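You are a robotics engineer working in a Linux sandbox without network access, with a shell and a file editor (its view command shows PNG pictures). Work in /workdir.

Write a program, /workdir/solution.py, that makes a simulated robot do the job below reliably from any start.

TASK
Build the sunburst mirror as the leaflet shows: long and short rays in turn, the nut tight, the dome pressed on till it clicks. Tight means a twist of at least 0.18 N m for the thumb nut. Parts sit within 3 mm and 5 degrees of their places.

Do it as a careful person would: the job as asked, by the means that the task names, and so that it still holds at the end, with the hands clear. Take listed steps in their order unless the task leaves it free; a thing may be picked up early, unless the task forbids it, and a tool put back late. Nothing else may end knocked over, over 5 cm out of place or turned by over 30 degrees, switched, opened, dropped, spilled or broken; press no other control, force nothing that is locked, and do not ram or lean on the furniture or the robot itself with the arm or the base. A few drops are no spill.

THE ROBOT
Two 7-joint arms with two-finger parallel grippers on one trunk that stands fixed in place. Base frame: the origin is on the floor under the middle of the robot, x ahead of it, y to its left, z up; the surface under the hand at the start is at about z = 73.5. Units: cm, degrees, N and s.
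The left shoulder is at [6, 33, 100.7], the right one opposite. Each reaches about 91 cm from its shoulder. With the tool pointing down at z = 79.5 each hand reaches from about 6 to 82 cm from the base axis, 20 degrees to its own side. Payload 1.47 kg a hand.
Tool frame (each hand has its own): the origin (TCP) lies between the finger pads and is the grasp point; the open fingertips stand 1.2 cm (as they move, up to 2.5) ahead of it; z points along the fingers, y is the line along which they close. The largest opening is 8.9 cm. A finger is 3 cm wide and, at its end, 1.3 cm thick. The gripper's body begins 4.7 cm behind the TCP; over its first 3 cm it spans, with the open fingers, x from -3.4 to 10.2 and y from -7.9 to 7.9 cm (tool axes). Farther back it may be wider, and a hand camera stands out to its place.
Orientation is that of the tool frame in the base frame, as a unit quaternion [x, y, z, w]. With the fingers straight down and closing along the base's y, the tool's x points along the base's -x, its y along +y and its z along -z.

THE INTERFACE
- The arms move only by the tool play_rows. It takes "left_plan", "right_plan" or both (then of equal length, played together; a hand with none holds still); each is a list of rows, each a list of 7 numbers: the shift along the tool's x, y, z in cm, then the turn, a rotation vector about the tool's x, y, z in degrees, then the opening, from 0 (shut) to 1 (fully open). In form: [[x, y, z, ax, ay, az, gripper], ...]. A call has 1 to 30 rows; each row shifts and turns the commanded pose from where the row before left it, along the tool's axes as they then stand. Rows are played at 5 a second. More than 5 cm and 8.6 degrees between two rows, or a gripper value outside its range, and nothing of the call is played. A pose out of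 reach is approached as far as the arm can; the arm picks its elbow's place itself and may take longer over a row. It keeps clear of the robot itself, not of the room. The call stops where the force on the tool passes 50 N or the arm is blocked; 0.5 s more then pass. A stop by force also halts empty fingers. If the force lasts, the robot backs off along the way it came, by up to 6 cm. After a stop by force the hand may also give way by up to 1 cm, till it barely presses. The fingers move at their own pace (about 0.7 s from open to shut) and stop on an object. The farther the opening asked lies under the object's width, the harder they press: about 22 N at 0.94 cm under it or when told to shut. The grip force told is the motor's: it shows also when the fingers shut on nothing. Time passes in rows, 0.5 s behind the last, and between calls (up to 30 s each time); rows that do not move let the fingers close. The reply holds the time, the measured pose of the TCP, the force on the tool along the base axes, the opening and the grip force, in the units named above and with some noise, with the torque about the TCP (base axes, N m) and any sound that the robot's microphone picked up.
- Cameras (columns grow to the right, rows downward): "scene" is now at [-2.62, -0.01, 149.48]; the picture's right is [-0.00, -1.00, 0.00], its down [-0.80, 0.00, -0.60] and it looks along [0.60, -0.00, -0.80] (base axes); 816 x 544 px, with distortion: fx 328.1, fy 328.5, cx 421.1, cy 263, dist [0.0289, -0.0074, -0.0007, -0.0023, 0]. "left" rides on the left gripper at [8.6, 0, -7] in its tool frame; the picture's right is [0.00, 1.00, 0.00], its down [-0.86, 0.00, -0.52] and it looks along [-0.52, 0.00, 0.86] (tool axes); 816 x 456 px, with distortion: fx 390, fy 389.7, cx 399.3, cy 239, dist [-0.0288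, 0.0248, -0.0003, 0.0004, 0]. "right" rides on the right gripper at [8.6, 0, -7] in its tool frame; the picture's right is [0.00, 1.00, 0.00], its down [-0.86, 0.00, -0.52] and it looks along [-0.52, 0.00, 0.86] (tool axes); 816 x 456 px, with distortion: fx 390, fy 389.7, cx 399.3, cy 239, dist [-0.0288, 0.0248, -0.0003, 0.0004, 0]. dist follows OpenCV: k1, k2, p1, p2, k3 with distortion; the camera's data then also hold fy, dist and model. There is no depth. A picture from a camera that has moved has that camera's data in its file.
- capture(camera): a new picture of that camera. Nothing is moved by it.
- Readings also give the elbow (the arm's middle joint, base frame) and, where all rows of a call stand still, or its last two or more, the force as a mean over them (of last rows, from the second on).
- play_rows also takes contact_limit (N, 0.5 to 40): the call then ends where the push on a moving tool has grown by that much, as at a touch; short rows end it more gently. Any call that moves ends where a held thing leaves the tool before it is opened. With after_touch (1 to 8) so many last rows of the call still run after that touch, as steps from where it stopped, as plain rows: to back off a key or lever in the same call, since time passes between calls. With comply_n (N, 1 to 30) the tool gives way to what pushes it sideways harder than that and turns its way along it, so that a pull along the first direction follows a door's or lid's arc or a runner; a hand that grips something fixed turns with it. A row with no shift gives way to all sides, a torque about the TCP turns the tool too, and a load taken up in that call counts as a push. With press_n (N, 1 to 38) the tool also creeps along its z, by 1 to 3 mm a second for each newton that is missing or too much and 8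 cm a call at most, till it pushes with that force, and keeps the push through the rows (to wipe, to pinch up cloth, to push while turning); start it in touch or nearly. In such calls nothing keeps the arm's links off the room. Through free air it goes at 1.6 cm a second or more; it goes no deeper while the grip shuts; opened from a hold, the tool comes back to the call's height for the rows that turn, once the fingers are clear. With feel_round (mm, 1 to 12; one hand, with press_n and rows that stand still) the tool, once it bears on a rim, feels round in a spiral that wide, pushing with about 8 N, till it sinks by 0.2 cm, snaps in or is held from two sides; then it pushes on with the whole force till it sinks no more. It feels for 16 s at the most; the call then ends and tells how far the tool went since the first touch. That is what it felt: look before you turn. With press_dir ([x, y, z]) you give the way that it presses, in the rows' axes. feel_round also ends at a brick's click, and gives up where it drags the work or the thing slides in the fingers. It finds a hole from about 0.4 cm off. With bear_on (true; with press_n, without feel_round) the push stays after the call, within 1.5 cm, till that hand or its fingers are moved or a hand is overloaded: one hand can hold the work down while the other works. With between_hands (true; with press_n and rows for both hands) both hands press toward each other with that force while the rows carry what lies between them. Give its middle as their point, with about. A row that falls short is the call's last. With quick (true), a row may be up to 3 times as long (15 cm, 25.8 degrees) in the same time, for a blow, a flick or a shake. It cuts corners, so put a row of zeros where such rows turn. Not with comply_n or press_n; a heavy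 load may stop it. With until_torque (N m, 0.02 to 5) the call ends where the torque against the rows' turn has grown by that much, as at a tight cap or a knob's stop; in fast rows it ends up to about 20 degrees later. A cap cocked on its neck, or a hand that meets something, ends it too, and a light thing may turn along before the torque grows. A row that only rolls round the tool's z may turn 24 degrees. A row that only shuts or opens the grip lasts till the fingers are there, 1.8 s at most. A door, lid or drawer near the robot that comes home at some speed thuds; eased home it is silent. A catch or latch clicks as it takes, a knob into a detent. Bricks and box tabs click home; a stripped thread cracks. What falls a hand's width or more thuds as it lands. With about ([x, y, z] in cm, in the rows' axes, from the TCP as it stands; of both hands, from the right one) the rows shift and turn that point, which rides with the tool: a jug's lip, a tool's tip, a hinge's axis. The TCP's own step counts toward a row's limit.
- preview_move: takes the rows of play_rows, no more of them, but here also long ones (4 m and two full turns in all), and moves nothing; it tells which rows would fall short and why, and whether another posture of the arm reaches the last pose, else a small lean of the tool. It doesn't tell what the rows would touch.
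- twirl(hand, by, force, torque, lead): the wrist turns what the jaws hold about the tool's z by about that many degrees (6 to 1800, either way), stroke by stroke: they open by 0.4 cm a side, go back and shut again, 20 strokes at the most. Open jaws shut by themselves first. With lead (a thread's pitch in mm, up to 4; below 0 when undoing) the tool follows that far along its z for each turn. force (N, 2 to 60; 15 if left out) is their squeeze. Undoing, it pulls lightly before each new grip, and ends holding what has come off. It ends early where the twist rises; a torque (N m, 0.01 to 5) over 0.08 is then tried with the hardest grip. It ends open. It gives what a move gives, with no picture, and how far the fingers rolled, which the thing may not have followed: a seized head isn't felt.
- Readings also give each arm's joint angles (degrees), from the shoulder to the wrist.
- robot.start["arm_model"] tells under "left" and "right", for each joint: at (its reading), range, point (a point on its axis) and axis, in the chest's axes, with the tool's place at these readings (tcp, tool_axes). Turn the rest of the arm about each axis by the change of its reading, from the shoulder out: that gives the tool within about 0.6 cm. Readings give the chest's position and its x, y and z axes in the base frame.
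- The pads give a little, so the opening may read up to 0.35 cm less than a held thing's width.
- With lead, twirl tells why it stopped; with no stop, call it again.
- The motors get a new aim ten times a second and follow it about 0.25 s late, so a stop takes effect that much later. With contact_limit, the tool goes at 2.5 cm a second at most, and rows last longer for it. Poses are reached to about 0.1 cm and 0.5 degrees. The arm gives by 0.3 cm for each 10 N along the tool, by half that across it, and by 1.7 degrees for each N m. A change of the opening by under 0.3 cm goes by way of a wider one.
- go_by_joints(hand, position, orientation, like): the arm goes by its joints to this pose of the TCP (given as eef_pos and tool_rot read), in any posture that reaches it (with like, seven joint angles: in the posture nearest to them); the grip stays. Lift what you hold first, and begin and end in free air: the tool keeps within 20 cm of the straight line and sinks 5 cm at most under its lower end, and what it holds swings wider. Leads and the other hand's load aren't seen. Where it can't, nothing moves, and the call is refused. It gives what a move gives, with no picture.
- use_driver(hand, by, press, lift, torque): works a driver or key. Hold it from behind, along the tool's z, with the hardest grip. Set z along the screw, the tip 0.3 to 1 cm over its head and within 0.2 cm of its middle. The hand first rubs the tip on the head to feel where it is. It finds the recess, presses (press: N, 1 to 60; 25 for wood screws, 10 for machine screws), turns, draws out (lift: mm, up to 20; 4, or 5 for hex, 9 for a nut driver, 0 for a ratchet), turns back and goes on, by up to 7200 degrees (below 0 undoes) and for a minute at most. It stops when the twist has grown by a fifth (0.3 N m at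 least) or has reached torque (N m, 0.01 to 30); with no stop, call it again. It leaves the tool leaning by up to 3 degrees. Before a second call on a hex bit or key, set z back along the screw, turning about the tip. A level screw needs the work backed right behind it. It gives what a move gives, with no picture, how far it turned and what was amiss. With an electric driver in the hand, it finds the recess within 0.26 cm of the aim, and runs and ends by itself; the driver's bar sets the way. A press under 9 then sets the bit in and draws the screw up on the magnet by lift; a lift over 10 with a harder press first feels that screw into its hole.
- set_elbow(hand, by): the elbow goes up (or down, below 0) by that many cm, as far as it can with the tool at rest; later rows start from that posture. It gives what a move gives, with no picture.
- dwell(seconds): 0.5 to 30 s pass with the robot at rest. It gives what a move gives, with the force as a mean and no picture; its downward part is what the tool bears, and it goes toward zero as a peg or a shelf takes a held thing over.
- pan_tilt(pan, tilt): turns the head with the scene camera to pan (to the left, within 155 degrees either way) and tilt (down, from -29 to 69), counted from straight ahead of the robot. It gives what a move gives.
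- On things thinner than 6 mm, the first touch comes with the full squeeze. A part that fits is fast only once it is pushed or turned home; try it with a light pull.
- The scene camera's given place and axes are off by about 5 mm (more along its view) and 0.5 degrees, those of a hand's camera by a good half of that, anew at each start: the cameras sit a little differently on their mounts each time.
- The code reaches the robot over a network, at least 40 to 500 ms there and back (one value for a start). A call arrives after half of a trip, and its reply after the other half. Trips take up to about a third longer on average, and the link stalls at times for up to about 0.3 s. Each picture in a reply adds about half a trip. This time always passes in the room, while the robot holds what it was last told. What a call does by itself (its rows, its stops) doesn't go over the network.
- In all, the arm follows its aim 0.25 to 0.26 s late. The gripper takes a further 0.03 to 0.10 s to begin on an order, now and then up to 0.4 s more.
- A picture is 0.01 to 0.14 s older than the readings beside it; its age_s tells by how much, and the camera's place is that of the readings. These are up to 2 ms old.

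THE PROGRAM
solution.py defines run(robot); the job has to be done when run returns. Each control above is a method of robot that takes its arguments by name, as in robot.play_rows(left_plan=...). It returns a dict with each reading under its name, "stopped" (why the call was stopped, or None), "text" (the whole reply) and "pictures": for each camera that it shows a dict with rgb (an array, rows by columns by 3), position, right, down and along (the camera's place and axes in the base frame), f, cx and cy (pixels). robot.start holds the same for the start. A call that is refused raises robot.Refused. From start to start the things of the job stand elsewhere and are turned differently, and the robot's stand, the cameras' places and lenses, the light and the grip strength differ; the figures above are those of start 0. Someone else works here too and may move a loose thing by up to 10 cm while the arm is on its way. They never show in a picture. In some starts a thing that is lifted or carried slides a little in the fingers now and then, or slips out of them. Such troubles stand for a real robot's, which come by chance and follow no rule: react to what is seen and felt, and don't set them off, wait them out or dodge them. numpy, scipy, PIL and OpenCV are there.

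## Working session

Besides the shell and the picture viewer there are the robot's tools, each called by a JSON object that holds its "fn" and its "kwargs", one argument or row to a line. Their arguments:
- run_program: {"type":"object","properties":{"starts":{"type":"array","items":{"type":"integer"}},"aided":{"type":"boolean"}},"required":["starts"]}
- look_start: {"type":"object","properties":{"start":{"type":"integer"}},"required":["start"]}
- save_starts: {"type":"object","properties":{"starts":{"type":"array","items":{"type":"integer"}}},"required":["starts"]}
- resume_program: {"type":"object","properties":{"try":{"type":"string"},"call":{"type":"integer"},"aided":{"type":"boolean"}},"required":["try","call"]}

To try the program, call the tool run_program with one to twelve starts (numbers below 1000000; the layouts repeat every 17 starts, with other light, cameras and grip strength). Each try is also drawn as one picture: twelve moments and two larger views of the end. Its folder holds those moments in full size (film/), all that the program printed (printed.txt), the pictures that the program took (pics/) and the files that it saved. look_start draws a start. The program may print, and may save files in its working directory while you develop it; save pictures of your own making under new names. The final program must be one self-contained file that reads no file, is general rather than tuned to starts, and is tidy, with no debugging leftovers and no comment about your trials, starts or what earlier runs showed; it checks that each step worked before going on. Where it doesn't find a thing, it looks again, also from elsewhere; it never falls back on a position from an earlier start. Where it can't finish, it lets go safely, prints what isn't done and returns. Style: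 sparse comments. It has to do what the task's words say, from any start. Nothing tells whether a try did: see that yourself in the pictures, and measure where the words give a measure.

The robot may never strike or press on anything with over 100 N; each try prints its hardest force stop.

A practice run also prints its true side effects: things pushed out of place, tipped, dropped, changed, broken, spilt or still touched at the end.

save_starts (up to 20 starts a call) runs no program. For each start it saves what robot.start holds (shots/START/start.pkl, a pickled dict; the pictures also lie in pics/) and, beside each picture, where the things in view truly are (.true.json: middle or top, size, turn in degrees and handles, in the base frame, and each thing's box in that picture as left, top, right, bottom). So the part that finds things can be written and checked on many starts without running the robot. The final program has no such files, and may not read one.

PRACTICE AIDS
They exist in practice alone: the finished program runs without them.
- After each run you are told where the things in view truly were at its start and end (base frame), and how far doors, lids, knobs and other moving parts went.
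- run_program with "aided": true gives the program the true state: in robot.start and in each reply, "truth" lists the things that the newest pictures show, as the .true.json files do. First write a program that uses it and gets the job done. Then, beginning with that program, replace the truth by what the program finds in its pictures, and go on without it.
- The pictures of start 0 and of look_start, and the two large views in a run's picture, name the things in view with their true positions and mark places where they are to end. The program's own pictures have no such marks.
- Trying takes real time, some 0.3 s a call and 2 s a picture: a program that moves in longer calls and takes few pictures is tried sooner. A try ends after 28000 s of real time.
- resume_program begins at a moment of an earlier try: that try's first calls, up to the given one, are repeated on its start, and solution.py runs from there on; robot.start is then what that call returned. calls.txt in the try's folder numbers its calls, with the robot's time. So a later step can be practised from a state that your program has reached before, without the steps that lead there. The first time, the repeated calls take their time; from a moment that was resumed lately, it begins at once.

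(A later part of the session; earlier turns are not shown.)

```bash
cd /workdir/runs; for s in 24 25; do echo "== $s"; grep -E "TROUBLE|search|handover|drag|Error|survey" 026_start$s/log.txt | cut -c1-190 | head -32; done
```

```text
== 24
  32 survey [('bezel', 1.34)] 16
  53 drag <short 57.17 19.37 -53.0 z0.00 s1.72> 40.00 3.10 0 [-6.0, 0.0]
  60 dragged [-6.01, -0.07, -0.04] 1.65 None | true [-0.02, -0.01] z 74.2 yaw -53.0 t0
 113 TROUBLE the parts in question can't be moved 261.20 left [45.4, 40.0, 83.2] o2.69 long[47.3,37.6,74.2]127.0
 132 drag <short 51.07 18.93 -52.8 z0.00 s1.63> 40.00 0 0 [0.31, -2.98]
 137 dragged [0.25, -2.89, 0.0] 0.00 None | true [0.19, 1.93] z 74.3 yaw -52.0 t4
 155 drag <long 31.53 23.52 75.1 z0.00 s1.78> 15.00 0 0 [-2.13, -2.11]
 160 dragged [-2.14, -2.23, 0.0] 0.00 None | true [1.66, 0.88] z 74.2 yaw 74.0 t0
 216 TROUBLE the parts in question can't be moved 535.10 left [35.6, 37.6, 83.4] o2.68 long[34.7,41.1,74.2]-76.0
 236 TROUBLE the short is not where it was 596.10 left [40.7, 34.8, 92.4] o4.0 
 248 TROUBLE the parts in question can't be moved 621.40 left [41.4, 36.2, 90.4] o1.0 
 260 TROUBLE the parts in question can't be moved 656.20 left [42.2, 34.9, 90.5] o1.0 long[47.3,37.6,74.2]127.0
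 272 TROUBLE the parts in question can't be moved 690.20 left [42.9, 36.3, 90.5] o1.0 long[47.3,37.6,74.2]127.0
 331 TROUBLE the bezel is not in the fingers 832.90 left [35.0, 53.3, 79.8] o7.06 bezel[35.2,53.4,74.2]104.0
 388 TROUBLE the fingers missed the short 973.70 left [34.5, 35.0, 78.8] o3.07 
 555 TROUBLE the right arm was out of reach 1344.10 right [16.4, 14.9, 92.0] o4.04 
 558 TROUBLE the right arm was out of reach 1347.60 right [16.5, 15.0, 92.0] o1.01 
 561 TROUBLE the right arm was out of reach 1350.90 right [16.5, 15.0, 92.0] o1.01 
 564 TROUBLE the right arm was out of reach 1354.20 right [16.5, 15.0, 92.0] o1.01 
 567 TROUBLE the right arm was out of reach 1357.50 right [16.5, 15.0, 92.0] o1.01 
 570 TROUBLE the right arm was out of reach 1360.80 right [16.5, 15.0, 92.0] o1.01 
 573 TROUBLE the right arm was out of reach 1364.10 right [16.5, 15.0, 92.0] o1.01 
 576 TROUBLE the right arm was out of reach 1367.40 right [16.5, 15.0, 92.0] o1.01 
== 25
  32 survey [] 16
  95 survey [] 16
 143 TROUBLE TESTDROP long 359.80 right [45.4, -3.1, 81.8] o4.49 hub[48.0,-4.7,74.9]-90.0;long[41.4,-3.5,75.2]167.0
 155 search <long 41.59 -3.44 166.6 z1.14 s0.71> roll 2 pitch -10.63 | true [-0.06, -0.09] z 75.2 yaw 167.0 t169
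 211 TROUBLE TESTDROP long 547.40 left [46.0, -3.6, 81.8] o4.5 hub[48.0,-4.7,74.9]-91.0;long[45.8,3.3,74.5]177.0
 331 TROUBLE the fingers missed the nut 810.10 right [35.3, -17.2, 77.7] o4.4 long[45.8,3.3,74.5]177.0;nut[32.0,-17.8,74.1]-156.0
 379 TROUBLE the long is not where it was 932.70 right [45.9, 8.3, 92.4] o3.99 long[45.8,3.3,74.5]177.0
 400 TROUBLE the fingers missed the long 1000.90 left [46.6, 4.0, 78.3] o3.48 long[45.8,3.5,74.5]176.0
 422 TROUBLE the long is not where it was 1071.50 left [46.0, 8.8, 92.6] o4.0 long[45.8,3.5,74.5]176.0
 442 TROUBLE the long is not where it was 1135.30 left [45.9, 8.7, 92.5] o3.98 long[45.8,3.5,74.5]176.0
 463 TROUBLE the fingers missed the long 1191.10 left [45.1, 4.8, 78.6] o3.5 long[45.8,3.5,74.5]176.0
 485 TROUBLE the long is not where it was 1257.60 right [45.9, 8.6, 92.4] o3.99 long[45.8,3.5,74.5]176.0
 509 TROUBLE the fingers missed the long 1325.80 right [45.6, 4.4, 78.0] o3.47 long[45.9,4.4,74.5]176.0
 531 TROUBLE the long is not where it was 1391.80 right [43.7, 4.5, 92.3] o3.99 long[45.9,4.4,74.5]176.0
```

```bash
cd /workdir/runs; for s in 29 31; do echo "== $s"; grep -E "TROUBLE|search|handover|drag|Error|survey" 026_start$s/log.txt | cut -c1-230 | head -18; done; grep -h handover 026*/log.txt | cut -c1-230
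```

```text
== 29
  32 survey [('bezel', 1.45)] 16
  43 TROUBLE the left arm was stopped in row 10 (left hand): the held thing left the tool; the commanded pose is now the measured one 110.20 left [44.4, -12.5, 81.5] o0.02 
 101 drag <long 47.81 21.18 -25.5 z0.00 s1.68> 15.00 0 0 [2.48, 1.69]
 105 dragged [2.61, 1.73, 0.0] 0.00 None | true [-1.2, -1.01] z 74.2 yaw -27.0 t0
 156 TROUBLE the parts in question can't be moved 388.50 right [58.2, -13.5, 83.4] o2.21 short[59.3,-17.0,74.2]108.0
 189 TROUBLE TESTDROP long 479.90 right [52.9, 1.1, 81.8] o4.52 hub[52.7,2.9,74.9]-88.0;long[47.4,1.9,75.4]-150.0
 268 survey [('dome', 1.45), ('long', 1.26)] 15
 277 TROUBLE TESTDROP long 712.80 left [53.2, 2.9, 81.8] o4.5 hub[52.8,2.7,74.9]-88.0;long[55.7,6.4,75.4]-73.0;long[47.2,1.7,75.4]-155.0
 289 search <long 55.62 6.50 -72.9 z1.26 s0.60> roll 2 pitch -0.85 | true [0.04, 0.02] z 75.4 yaw -73.0 t180
 319 search <long 38.95 19.97 93.3 z0.00 s0.71> roll 2 pitch 0.00 | true [0.06, 0.1] z 74.2 yaw 93.0 t180
 328 TROUBLE the fingers missed the short 863.50 left [40.6, 27.4, 80.0] o3.06 long[47.2,1.7,75.4]-155.0;long[44.5,30.5,74.2]-164.0
 360 handover left [-0.01, 0.02, -0.04] [0.04, -0.04, 0.01] 2.10 1.40 [0.4, -0.1, -0.1] [54.3, 9.4, -15.8, 141.6, 94.9, 36.0, -46.1] [8.5, 9.6, 19.4, 142.0, 83.3, 36.0, -46.8]
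 384 search <long 39.05 -14.85 92.3 z0.00 s0.62> roll 1 pitch 0.00 | true [-0.04, 0.03] z 74.5 yaw 92.0 t90
 403 handover right [0.03, -0.01, 0.02] [-0.05, 0.04, 0.05] 1.40 2.07 [-0.6, 0.8, -0.2] [29.3, 7.5, -0.7, 144.1, 86.8, 38.5, -48.1] [15.9, 8.1, 25.0, 143.5, 94.8, 29.7, -47.4]
 427 search <long 38.95 -14.90 77.0 z0.00 s0.69> roll 0 pitch 0.00 | true [0.03, 0.08] z 74.2 yaw 77.0 t0
 578 TROUBLE the parts in question can't be moved 1467.40 left [49.8, 3.4, 85.3] o4.0 hub[52.1,2.2,74.9]-88.0;long[46.1,1.4,75.3]-161.0
 590 TROUBLE the parts in question can't be moved 1495.20 left [51.0, 4.0, 90.5] o1.0 hub[52.1,2.2,74.9]-88.0;long[46.1,1.4,75.3]-161.0
 602 TROUBLE the parts in question can't be moved 1531.70 left [50.8, 2.5, 90.5] o1.0 hub[52.1,2.2,74.9]-88.0;long[46.1,1.4,75.3]-161.0
== 31
  32 survey [('dome', 1.44)] 16
  61 TROUBLE the fingers missed the hub 149.00 left [36.4, 10.0, 77.7] o2.8 
 101 drag <short 39.50 -2.33 19.7 z0.00 s1.85> 15.00 0 0 [-0.5, -2.96]
 105 dragged [-0.42, -2.9, -1.33] 0.00 None | true [1.42, -0.05] z 74.2 yaw 23.0 t0
 280 TROUBLE TESTDROP long 678.30 left [38.0, 10.8, 81.8] o4.44 long[32.6,10.0,74.2]139.0;long[36.3,12.4,75.0]70.0
 292 search <long 36.21 12.31 70.3 z0.47 s0.69> roll 1 pitch -7.57 | true [0.05, -0.03] z 75.0 yaw 70.0 t90
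 323 search <long 32.21 25.99 115.2 z0.00 s0.60> roll 1 pitch 0.00 | true [0.04, 0.0] z 74.5 yaw 115.0 t90
 346 handover left [-0.04, -0.04, -0.02] [-0.07, -0.07, 0.04] 1.36 2.11 [-0.4, 1.5, 0.9] [18.6, 23.1, 11.9, 122.9, 75.7, 34.7, -36.9] [4.1, 23.9, 17.0, 121.8, 66.2, 39.1, -36.5]
 367 search <long 37.04 -23.93 -128.2 z0.00 s0.58> roll 0 pitch 0.00 | true [0.04, -0.07] z 74.2 yaw -128.0 t0
 379 TROUBLE TESTDROP long 969.60 right [38.4, 1.8, 81.9] o4.5 hub[39.0,4.3,74.9]-12.0;long[38.7,-1.8,75.3]-105.0
 391 search <long 38.71 -1.60 -104.9 z1.16 s0.65> roll 0 pitch -12.14 | true [0.03, -0.08] z 75.3 yaw -105.0 t12
 420 search <long 36.97 -23.87 -128.3 z0.00 s0.67> roll 0 pitch 0.00 | true [0.01, -0.03] z 74.2 yaw -128.0 t0
 508 TROUBLE TESTDROP short 1323.30 left [36.7, 4.6, 81.8] o4.07 hub[39.1,4.5,74.9]-12.0;short[38.4,3.1,75.7]145.0
 557 TROUBLE TESTDROP short 1433.00 left [36.8, 3.7, 81.9] o4.1 hub[39.1,4.2,74.9]-12.0;short[40.9,0.8,76.5]-128.0;short[38.2,2.4,75.6]144.0
 569 search <short 40.03 -0.31 -128.7 z2.32 s0.63> roll 0 pitch 1.17 | true [-0.01, -0.02] z 76.5 yaw -128.0 t6
 596 search <short 45.87 -13.82 77.7 z0.00 s0.61> roll 0 pitch 0.00 | true [0.03, 0.02] z 74.2 yaw 78.0 t0
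 704 TROUBLE the parts in question can't be moved 1794.50 right [41.6, 3.8, 85.4] o4.02 hub[39.1,4.4,74.9]-12.0;short[45.9,2.9,74.2]-13.0;short[39.1,2.8,75.5]-164.0
 716 TROUBLE the parts in question can't be moved 1818.60 right [41.3, 5.2, 90.5] o1.0 hub[39.1,4.4,74.9]-12.0;short[45.9,2.9,74.2]-13.0;short[39.1,2.8,75.5]-164.0;short[43.7,9.5,74.2]48.0
 244 handover left [-0.02, 0.01, 0.08] [-0.07, -0.01, 0.1] 1.43 2.09 [-0.3, -0.8, 0.2] [18.3, 12.6, 19.5, 138.0, 89.5, 30.5, -44.8] [13.1, 2.1, 18.3, 150.4, 89.8, 36.6, -49.3]
 405 handover right [-0.03, 0.01, -0.04] [0.03, -0.01, 0.03] 1.40 1.68 [0.0, -0.4, 0.2] [46.8, 4.1, -28.7, 148.6, 79.6, 44.9, -49.7] [16.5, 15.9, 32.5, 135.1, 97.7, 21.7, -46.1]
 502 handover right [-0.05, -0.05, 0.01] [0.04, -0.01, 0.08] 1.38 1.71 [-1.3, -0.6, 0.3] [34.1, 3.8, -16.4, 148.5, 78.9, 44.5, -50.0] [18.5, 15.5, 30.5, 134.9, 97.5, 21.8, -45.5]
 360 handover left [-0.01, 0.02, -0.04] [0.04, -0.04, 0.01] 2.10 1.40 [0.4, -0.1, -0.1] [54.3, 9.4, -15.8, 141.6, 94.9, 36.0, -46.1] [8.5, 9.6, 19.4, 142.0, 83.3, 36.0, -46.8]
 403 handover right [0.03, -0.01, 0.02] [-0.05, 0.04, 0.05] 1.40 2.07 [-0.6, 0.8, -0.2] [29.3, 7.5, -0.7, 144.1, 86.8, 38.5, -48.1] [15.9, 8.1, 25.0, 143.5, 94.8, 29.7, -47.4]
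 346 handover left [-0.04, -0.04, -0.02] [-0.07, -0.07, 0.04] 1.36 2.11 [-0.4, 1.5, 0.9] [18.6, 23.1, 11.9, 122.9, 75.7, 34.7, -36.9] [4.1, 23.9, 17.0, 121.8, 66.2, 39.1, -36.5]
```

```bash
cd /workdir; ls; ls dev dev/src; wc -l dev/src/*; cat dev/build.sh; ls runs | tail -30
```

```text
__pycache__
dev
pics
runs
shots
solution.py
start0
tmp
dev:
build.sh
cases.py
e1.py
e2.py
e3.py
e4.py
e5.py
e6.py
e7.py
e8.py
e9.py
ed.py
geo.py
idx.py
lib0.py
lint.py
note.py
off.py
s1.py
src
src_v1
src_v2
src_v3
t_bz.py
t_circ.py
t_col.py
t_det.py
t_det2.py
t_det3.py
t_fall.py
t_gauge.py
t_gauge2.py
t_h2.py
t_h3.py
t_hand.py
t_hover.py
t_hub.py
t_ins.py
t_ov.py
t_plan.py
t_prof.py
t_roll.py
t_scene.py
t_scene2.py
truth.py
view.py
vis0.py
x1.py
x2.py
x3.py
x4.py

dev/src:
a_base.py
b_arm.py
c_parts.py
d_vision.py
e_scene.py
e_search.py
f_plan.py
g_job.py
   54 dev/src/a_base.py
  202 dev/src/b_arm.py
  133 dev/src/c_parts.py
  229 dev/src/d_vision.py
  175 dev/src/e_scene.py
  138 dev/src/e_search.py
  284 dev/src/f_plan.py
  652 dev/src/g_job.py
 1867 total
cd /workdir && cat dev/src/*.py dev/note.py > solution.py && python3 -m py_compile solution.py
022_start1
023_start1
024_start0
024_start10
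024_start13
024_start16
024_start2
024_start3
024_start4
024_start5
024_start6
024_start7
024_start8
024_start9
025_start0
025_start11
025_start12
025_start14
025_start15
025_start2
025_start7
025_start8
026_start17
026_start19
026_start24
026_start25
026_start28
026_start29
026_start31
026_start32
```

```bash
cd /workdir; cat dev/src/a_base.py dev/src/b_arm.py dev/src/c_parts.py
```

```text
"""Builds the sunburst mirror. Units: cm, degrees, N; positions are in the base frame."""
import itertools
from dataclasses import dataclass, field, replace

import cv2
import numpy as np
from scipy import fft, ndimage
from scipy.optimize import least_squares, linear_sum_assignment
from scipy.spatial.transform import Rotation

TABLE = 73.5
HIGH = 104.0                      # a TCP height that clears everything on the table
FULL_OPENING = 8.9
UP = np.array([0.0, 0.0, 1.0])


class Trouble(Exception):
    """A step did not work out; the scene has to be looked at again."""


def rot(vector):
    return Rotation.from_rotvec(vector, degrees=True).as_matrix()


def rot_z(angle):
    c, s = np.cos(np.radians(angle)), np.sin(np.radians(angle))
    return np.array([[c, -s, 0.0], [s, c, 0.0], [0.0, 0.0, 1.0]])


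def unit(angle):
    return np.array([np.cos(np.radians(angle)), np.sin(np.radians(angle))])


def heading(vector):
    return float(np.degrees(np.arctan2(vector[1], vector[0])))


def wrap(angle, period=360.0):
    return (angle + period / 2) % period - period / 2


def at(xy, z):
    return np.array([xy[0], xy[1], z], float)


def length(vector):
    return float(np.linalg.norm(vector))


def tip_ahead(opening):
    """How far the fingertips stand ahead of the TCP at this opening."""
    return float(np.interp(opening, [0, 0.8, 2.2, 3.6, 4.9, 6.7, 8.9], [2.42, 2.5, 2.53, 2.49, 2.33, 1.96, 1.25]))


# ---------------------------------------------------------------- arms

@dataclass
class Pose:
    """A tool pose: yaw is where the hand camera looks, tilt a rotation vector away from fingers-down."""
    p: np.ndarray
    yaw: float
    tilt: np.ndarray = None

    def __post_init__(self):
        self.p = np.array(self.p, float)
        self.tilt = np.zeros(3) if self.tilt is None else np.array(self.tilt, float)

    @classmethod
    def of(cls, p, axes):
        normal = np.cross(-UP, axes[:, 2])
        tilt = normal / max(length(normal), 1e-9) * np.degrees(np.arctan2(length(normal), -axes[2, 2]))
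        return cls(p, heading(-(rot(-tilt) @ axes)[:, 0]), tilt)

    @property
    def axes(self):
        return rot(self.tilt) @ rot_z(self.yaw) @ np.diag([-1.0, 1.0, -1.0])

    def shifted(self, by):
        return Pose(self.p + by, self.yaw, self.tilt)

    def raised(self, by):
        return self.shifted(by * UP)

    def backed(self, by):
        return self.shifted(-by * self.axes[:, 2])

    def height(self, z):
        return Pose(at(self.p, z), self.yaw, self.tilt)


def lean(direction, angle):
    """The tilt that swings the fingertips toward a heading."""
    return angle * at(unit(direction - 90), 0)


class Arm:
    WRIST_GAP = 38                # the last joint is kept this far from its dead point
    SPAN = 64.0                   # from the shoulder to the wrist, with the elbow still bent

    def __init__(self, robot, name, readings):
        self.robot, self.name, self.readings = robot, name, readings
        self.side = 1 if name == "left" else -1
        self.shoulder = np.array(readings["chest position"]) + robot.start["arm_model"][name]["point"][0]
        self.park = Pose([30, 46 * self.side, HIGH], 180)
        self.mount = np.zeros(6)
        self.gap = min(self.opening, FULL_OPENING)
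        self.aim = self.pose
        self.grip = None
        self.sounds = ""

    @property
    def pose(self):
        axes = Rotation.from_quat(self.readings[self.name + "_tool_rot"]).as_matrix()
        return Pose.of(self.readings[self.name + "_eef_pos"], axes)

    @property
    def opening(self):
        return self.readings[self.name + "_opening"]

    @property
    def joints(self):
        return self.readings[self.name + "_joint angles"]

    @property
    def heard_click(self):
        return "snap" in self.sounds or "click" in self.sounds

    def azimuth(self, p):
        return heading(p[:2] - self.shoulder[:2])

    def twist(self, pose):
        """The roll of the wrist from its middle position."""
        return (pose.yaw - self.azimuth(pose.p)) % 360 - 180

    def wrist(self, pose):
        return pose.p - 24.7 * pose.axes[:, 2]

    def stretch(self, pose):
        wrist = self.wrist(pose) - self.shoulder
        return length(wrist - 7.6 * rot(pose.tilt) @ at(unit(heading(wrist)), 0))

    def reaches(self, pose, spare=0.0):
        return (abs(self.twist(pose)) < 180 - self.WRIST_GAP and length((self.wrist(pose) - self.shoulder)[:2]) > 19
                and self.stretch(pose) < self.SPAN - spare)

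    def forearm(self, pose):
        """Points between the wrist and where the elbow will be."""
        wrist = self.wrist(pose)
        return np.linspace(wrist, 0.35 * wrist + 0.65 * self.shoulder + 22 * UP, 8)

    def call(self, control, **arguments):
        try:
            reply = getattr(self.robot, control)(**arguments)
        except self.robot.Refused as refusal:
            self.aim = self.pose
            raise Trouble(f"the {self.name} arm refused: {refusal}")
        self.readings.update(reply)
        self.sounds += str(reply.get("heard") or "")
        return reply

    def course(self, start, goal, twist, step):
        """Poses on the straight way to the goal, with the wrist turning through its middle."""
        def between(t):
            p = start.p + t * (goal.p - start.p)
            yaw = self.azimuth(p) + 180 + twist + t * (self.twist(goal) - twist)
            return Pose(p, yaw, start.tilt + t * (goal.tilt - start.tilt))

        fine = np.linspace(0, 1, 13)
        poses = [between(t) for t in fine]
        effort = [max(length(b.p - a.p) / step, (abs(wrap(b.yaw - a.yaw)) + length(b.tilt - a.tilt)) / 7.5)
                  for a, b in zip(poses, poses[1:])]
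        effort = np.concatenate([[0], np.cumsum(np.maximum(effort, 1e-6))])
        pace = np.ones(int(np.ceil(effort[-1])))
        if step > 1 and effort[-1] > 0.5:
            pace = np.concatenate([[0.4], pace, [0.4, 0.15]])
        return [between(t) for t in np.interp(np.cumsum(pace) / pace.sum() * effort[-1], effort, fine)]

    def twist_now(self):
        rough = self.side * self.joints[6]
        return rough + wrap(self.twist(self.aim) - rough)

    def play(self, rows, **options):
        rows = [[float(v) for v in row[:6]] + [float(np.clip(row[6] / FULL_OPENING, 0, 1))] for row in rows]
        for first in range(0, len(rows), 30):
            reply = self.call("play_rows", **{self.name + "_plan": rows[first:first + 30]}, **options)
            if reply["stopped"] or "out of reach" in reply["text"]:
                self.aim = self.pose
                return reply["stopped"] or "out of reach"
        return None

    def follow(self, poses, **options):
        rows = []
        for pose in poses:
            axes = self.aim.axes.T
            turn = Rotation.from_matrix(axes @ pose.axes).as_rotvec(degrees=True)
            rows.append([*axes @ (pose.p - self.aim.p), *turn, self.gap])
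            self.aim = pose
        return self.play(rows, **options)

    def move(self, *goals, step=4.0, **options):
        """Goes through the goals; returns why it stopped short, if it did."""
        poses, start, twist = [], self.aim, self.twist_now()
        for goal in goals:
            poses += self.course(start, goal, twist, step)
            start, twist = goal, self.twist(goal)
        return self.follow(poses, **options)

    def go(self, *goals, **options):
        stopped = self.move(*goals, **options)
        if stopped:
            raise Trouble(f"the {self.name} arm was {stopped}")

    def settle(self, goal):
        """Goes to a nearby pose and takes out what the arm falls short by."""
        self.go(goal, step=2.0)
        for _ in range(3):
            pose = self.pose
            shift, turn = goal.p - pose.p, wrap(goal.yaw - pose.yaw)
            if length(shift[:2]) < 0.04 and abs(shift[2]) < 0.1 and abs(turn) < 0.4:
                break
            self.go(Pose(self.aim.p + shift, self.aim.yaw + turn, self.aim.tilt), step=1.0)

    def lower(self, z, limit=3.0, step=0.2):
        """Sinks to a height, or until it touches something; returns whether it did."""
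        return bool(self.move(self.aim.raised(z - self.pose.p[2]), step=step, contact_limit=limit))

    def sink(self, z, slack):
        """Sinks to a height, going round in small circles under light pressure where it catches; returns whether it got there."""
        self.lower(z - 0.35, 2.0, 0.12)
        for radius in (0.12, 0.22, 0.3):
            if self.pose.p[2] < z + slack:
                break
            points = np.vstack([np.zeros(2), ring(radius, 8), (radius, 0), np.zeros(2)])
            self.play([[*step, 0, 0, 0, 0, self.gap] for step in np.diff(points, axis=0)], press_n=2)
            self.aim = self.pose
            note("  stir", radius, self.pose.p[2] - z)
        return self.pose.p[2] < z + slack

    def rise(self, by):
        self.go(self.aim.raised(by), step=2.0)

    def set_gap(self, gap):
        self.gap = gap
        self.play([[0, 0, 0, 0, 0, 0, gap]] * 2)

    def unwind(self, pose):
        """Goes to a pose in free air with the elbow straight above the arm."""
        like = [-self.side * self.azimuth(pose.p), -30, 0, 140, 0, 70, self.side * self.twist(pose)]
        self.call("go_by_joints", hand=self.name, position=pose.p.tolist(), like=[float(v) for v in like],
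                  orientation=Rotation.from_matrix(pose.axes).as_quat().tolist())
        self.aim = pose

    def picture(self):
        return View(self.robot.capture(camera=self.name)["pictures"][self.name], self)




# ---------------------------------------------------------------- parts

RAYS = ("long", "short")
NEEDED = {"hub": 1, "long": 6, "short": 6, "bezel": 1, "nut": 1, "dome": 1}
HEIGHT = {"hub": 1.4, "stud": 2.8, "long": 1.4, "short": 1.4, "bezel": 1.4, "rim": 1.4, "tray": 0.4, "nut": 1.2, "dome": 2.3}
RADIUS = {"hub": 5.55, "stud": 0.45, "bezel": 5.35, "rim": 5.35, "tray": 5.35, "nut": 1.5, "dome": 2.75}
# A ray's place is the point where it is gripped; its profile is (along, half width) from there.
PROFILE = {"long": np.array([(0, 0.49), (2.65, 0.49), (2.65, 0.7), (3.4, 1.05), (8.9, 1.05), (10.85, 0.08)]) - (5.3, 0),
           "short": np.array([(0, 0.49), (2.65, 0.49), (2.65, 0.7), (3.45, 0.83), (5.8, 0.83), (7.75, 0.08)]) - (5.3, 0)}
SEAT_RADIUS = 8.375               # from the stud to the place of a seated ray
SEAT_HEIGHT = {"bezel": 1.4, "nut": 1.8, "dome": 1.85}


def ring(radius, count):
    return radius * unit(np.arange(count) * 360 / count).T


def circle_edges(radius, z, count):
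    """Edges are rows of a point, its tangent and whether the left side is known to be the brighter one."""
    return np.array([[radius * x, radius * y, z, -y, x, 0, 0] for x, y in ring(1, count)])


def ray_edges(kind):
    rows = [[PROFILE[kind][0, 0], y, 1.4, 0, 1, 0, 0] for y in np.linspace(-0.3, 0.3, 6)]
    for a, b in zip(PROFILE[kind], PROFILE[kind][1:]):
        count = int(length(b - a) / 0.25)
        along = (b - a) / length(b - a)
        for t, side in itertools.product(range(count), (1, -1)):
            x, y = a + (t + 0.5) / count * (b - a)
            rows.append([x, side * y, 1.4 if y < 0.5 else 1.3, along[0], side * along[1], 0, 0])
    return np.array(rows)


def moved(edges, p, axes):
    return np.hstack([edges[:, :3] @ axes.T + p, edges[:, 3:6] @ axes.T, edges[:, 6:]])


EDGES = {"long": ray_edges("long"), "short": ray_edges("short"),
         "bezel": np.vstack([circle_edges(5.33, 1.2, 72), circle_edges(1.7, 0.38, 36), circle_edges(0.42, 0.38, 12)]),
         "washer": np.vstack([circle_edges(1.7, 0.38, 32), circle_edges(0.42, 0.38, 16)]),
         "nut": np.vstack([circle_edges(1.27, 1.2, 32), circle_edges(0.42, 1.2, 24)]),
         "dome": circle_edges(2.62, 1.9, 56),
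         "slot": np.array([[r, side * 0.54, 1.1, side, 0, 0, 1] for r in np.linspace(3.4, 5.1, 7) for side in (1, -1)]),
         "wedge": np.array([[5.5, y, 1.1, 0, 1, 0, 1] for y in np.linspace(-0.55, 0.55, 5)])}


@dataclass(eq=False)
class Part:
    kind: str
    xy: np.ndarray
    yaw: float = 0.0
    z: float = TABLE
    score: float = 0.0
    view: object = None                            # where it was last seen
    slots: dict = field(default_factory=dict)      # of the hub: the kind of ray in each filled slot
    stack: list = field(default_factory=list)      # of the hub: what is on its stud
    roll: int = 0                                  # of a fallen ray: quarter turns that took its top to its left
    pitch: float = 0.0                             # of a fallen part: how it slopes up toward its yaw

    @property
    def propped(self):
        return self.z > TABLE + 0.3 or self.pitch != 0

    @property
    def fallen(self):
        return self.roll != 0 or self.propped

    @property
    def height(self):
        return 2 * PROFILE[self.kind][:, 1].max() if self.roll % 2 else HEIGHT[self.kind]

    def seat(self, kind, slot=None):
        """A part of this kind in its place on the hub."""
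        if kind not in RAYS:
            return Part(kind, self.xy, self.yaw, self.z + SEAT_HEIGHT[kind])
        yaw = self.yaw + 30 * slot
        return Part(kind, self.xy + SEAT_RADIUS * unit(yaw), yaw, self.z)

    def pieces(self):
        stud = [Part("stud", self.xy, z=self.z)] * (self.kind == "hub")
        return [self] + stud + [self.seat(kind, slot) for slot, kind in self.slots.items()] + [self.seat(k) for k in self.stack]

    def solids(self):
        return [replace(self, kind="rim"), replace(self, kind="tray")] if self.kind == "bezel" else [self]

    def own_edges(self):
        if self.kind != "hub":
            return EDGES[self.kind]
        origin, edges = np.zeros(3), []
        for slot, kind in self.slots.items():
            blade = EDGES[kind][EDGES[kind][:, 0] > -2.2][::3]
            edges.append(moved(blade, at(SEAT_RADIUS * unit(30 * slot), 0), rot_z(30 * slot)))
        if self.stack:
            shown = [circle_edges(5.33, 1.2, 96)] + [circle_edges(1.7, 0.38, 64)] * (self.stack == ["bezel"])
            return np.vstack(edges + [moved(np.vstack(shown), SEAT_HEIGHT["bezel"] * UP, np.eye(3))])
        edges += [moved(EDGES["wedge"], origin, rot_z(30 * slot + 15)) for slot in range(12)]
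        edges += [moved(EDGES["slot"], origin, rot_z(30 * slot)) for slot in range(12) if slot not in self.slots]
        return np.vstack(edges)

    def edges(self):
        return moved(self.own_edges(), at(self.xy, self.z), rot_z(self.yaw))

    def outline(self):
        if self.kind not in RAYS:
            return self.xy + ring(RADIUS[self.kind], 32)
        half = PROFILE[self.kind]
        return self.xy + np.vstack([half, half[::-1] * (1, -1)]) @ rot_z(self.yaw)[:2, :2].T

    def distance(self, points):
        """From points to the outline; below zero inside."""
        offset = np.asarray(points)[..., :2] - self.xy
        if self.kind not in RAYS:
            beyond = np.linalg.norm(offset, axis=-1) - RADIUS[self.kind]
            return np.maximum(beyond, -0.8 - beyond) if self.kind == "rim" else beyond
        x, y = offset @ unit(self.yaw), abs(offset @ unit(self.yaw + 90))
        along, width = PROFILE[self.kind].T
        beyond, beside = np.maximum(along[0] - x, x - along[-1]), y - np.interp(x, along, width)
        return np.hypot(np.maximum(beyond, 0), np.maximum(beside, 0)) + np.minimum(np.maximum(beyond, beside), 0)

    def gap_to(self, other):
        return float(min(a.distance(b.rim()).min() for a, b in ((self, other), (other, self))))

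    def rim(self):
        """Points all along the outline, and the middle."""
        corners = self.outline()
        shares = np.linspace(0, 1, 8 if self.kind in RAYS else 1, endpoint=False)[:, None, None]
        return np.vstack([*(corners + shares * (np.roll(corners, -1, 0) - corners)), self.xy])

    def overlaps(self, other):
        """Whether the two take up much the same place."""
        return length(self.xy - other.xy) < 8 and max(np.mean(a.distance(b.rim()) < 0.6) for a, b in ((self, other), (other, self))) > 0.5
```

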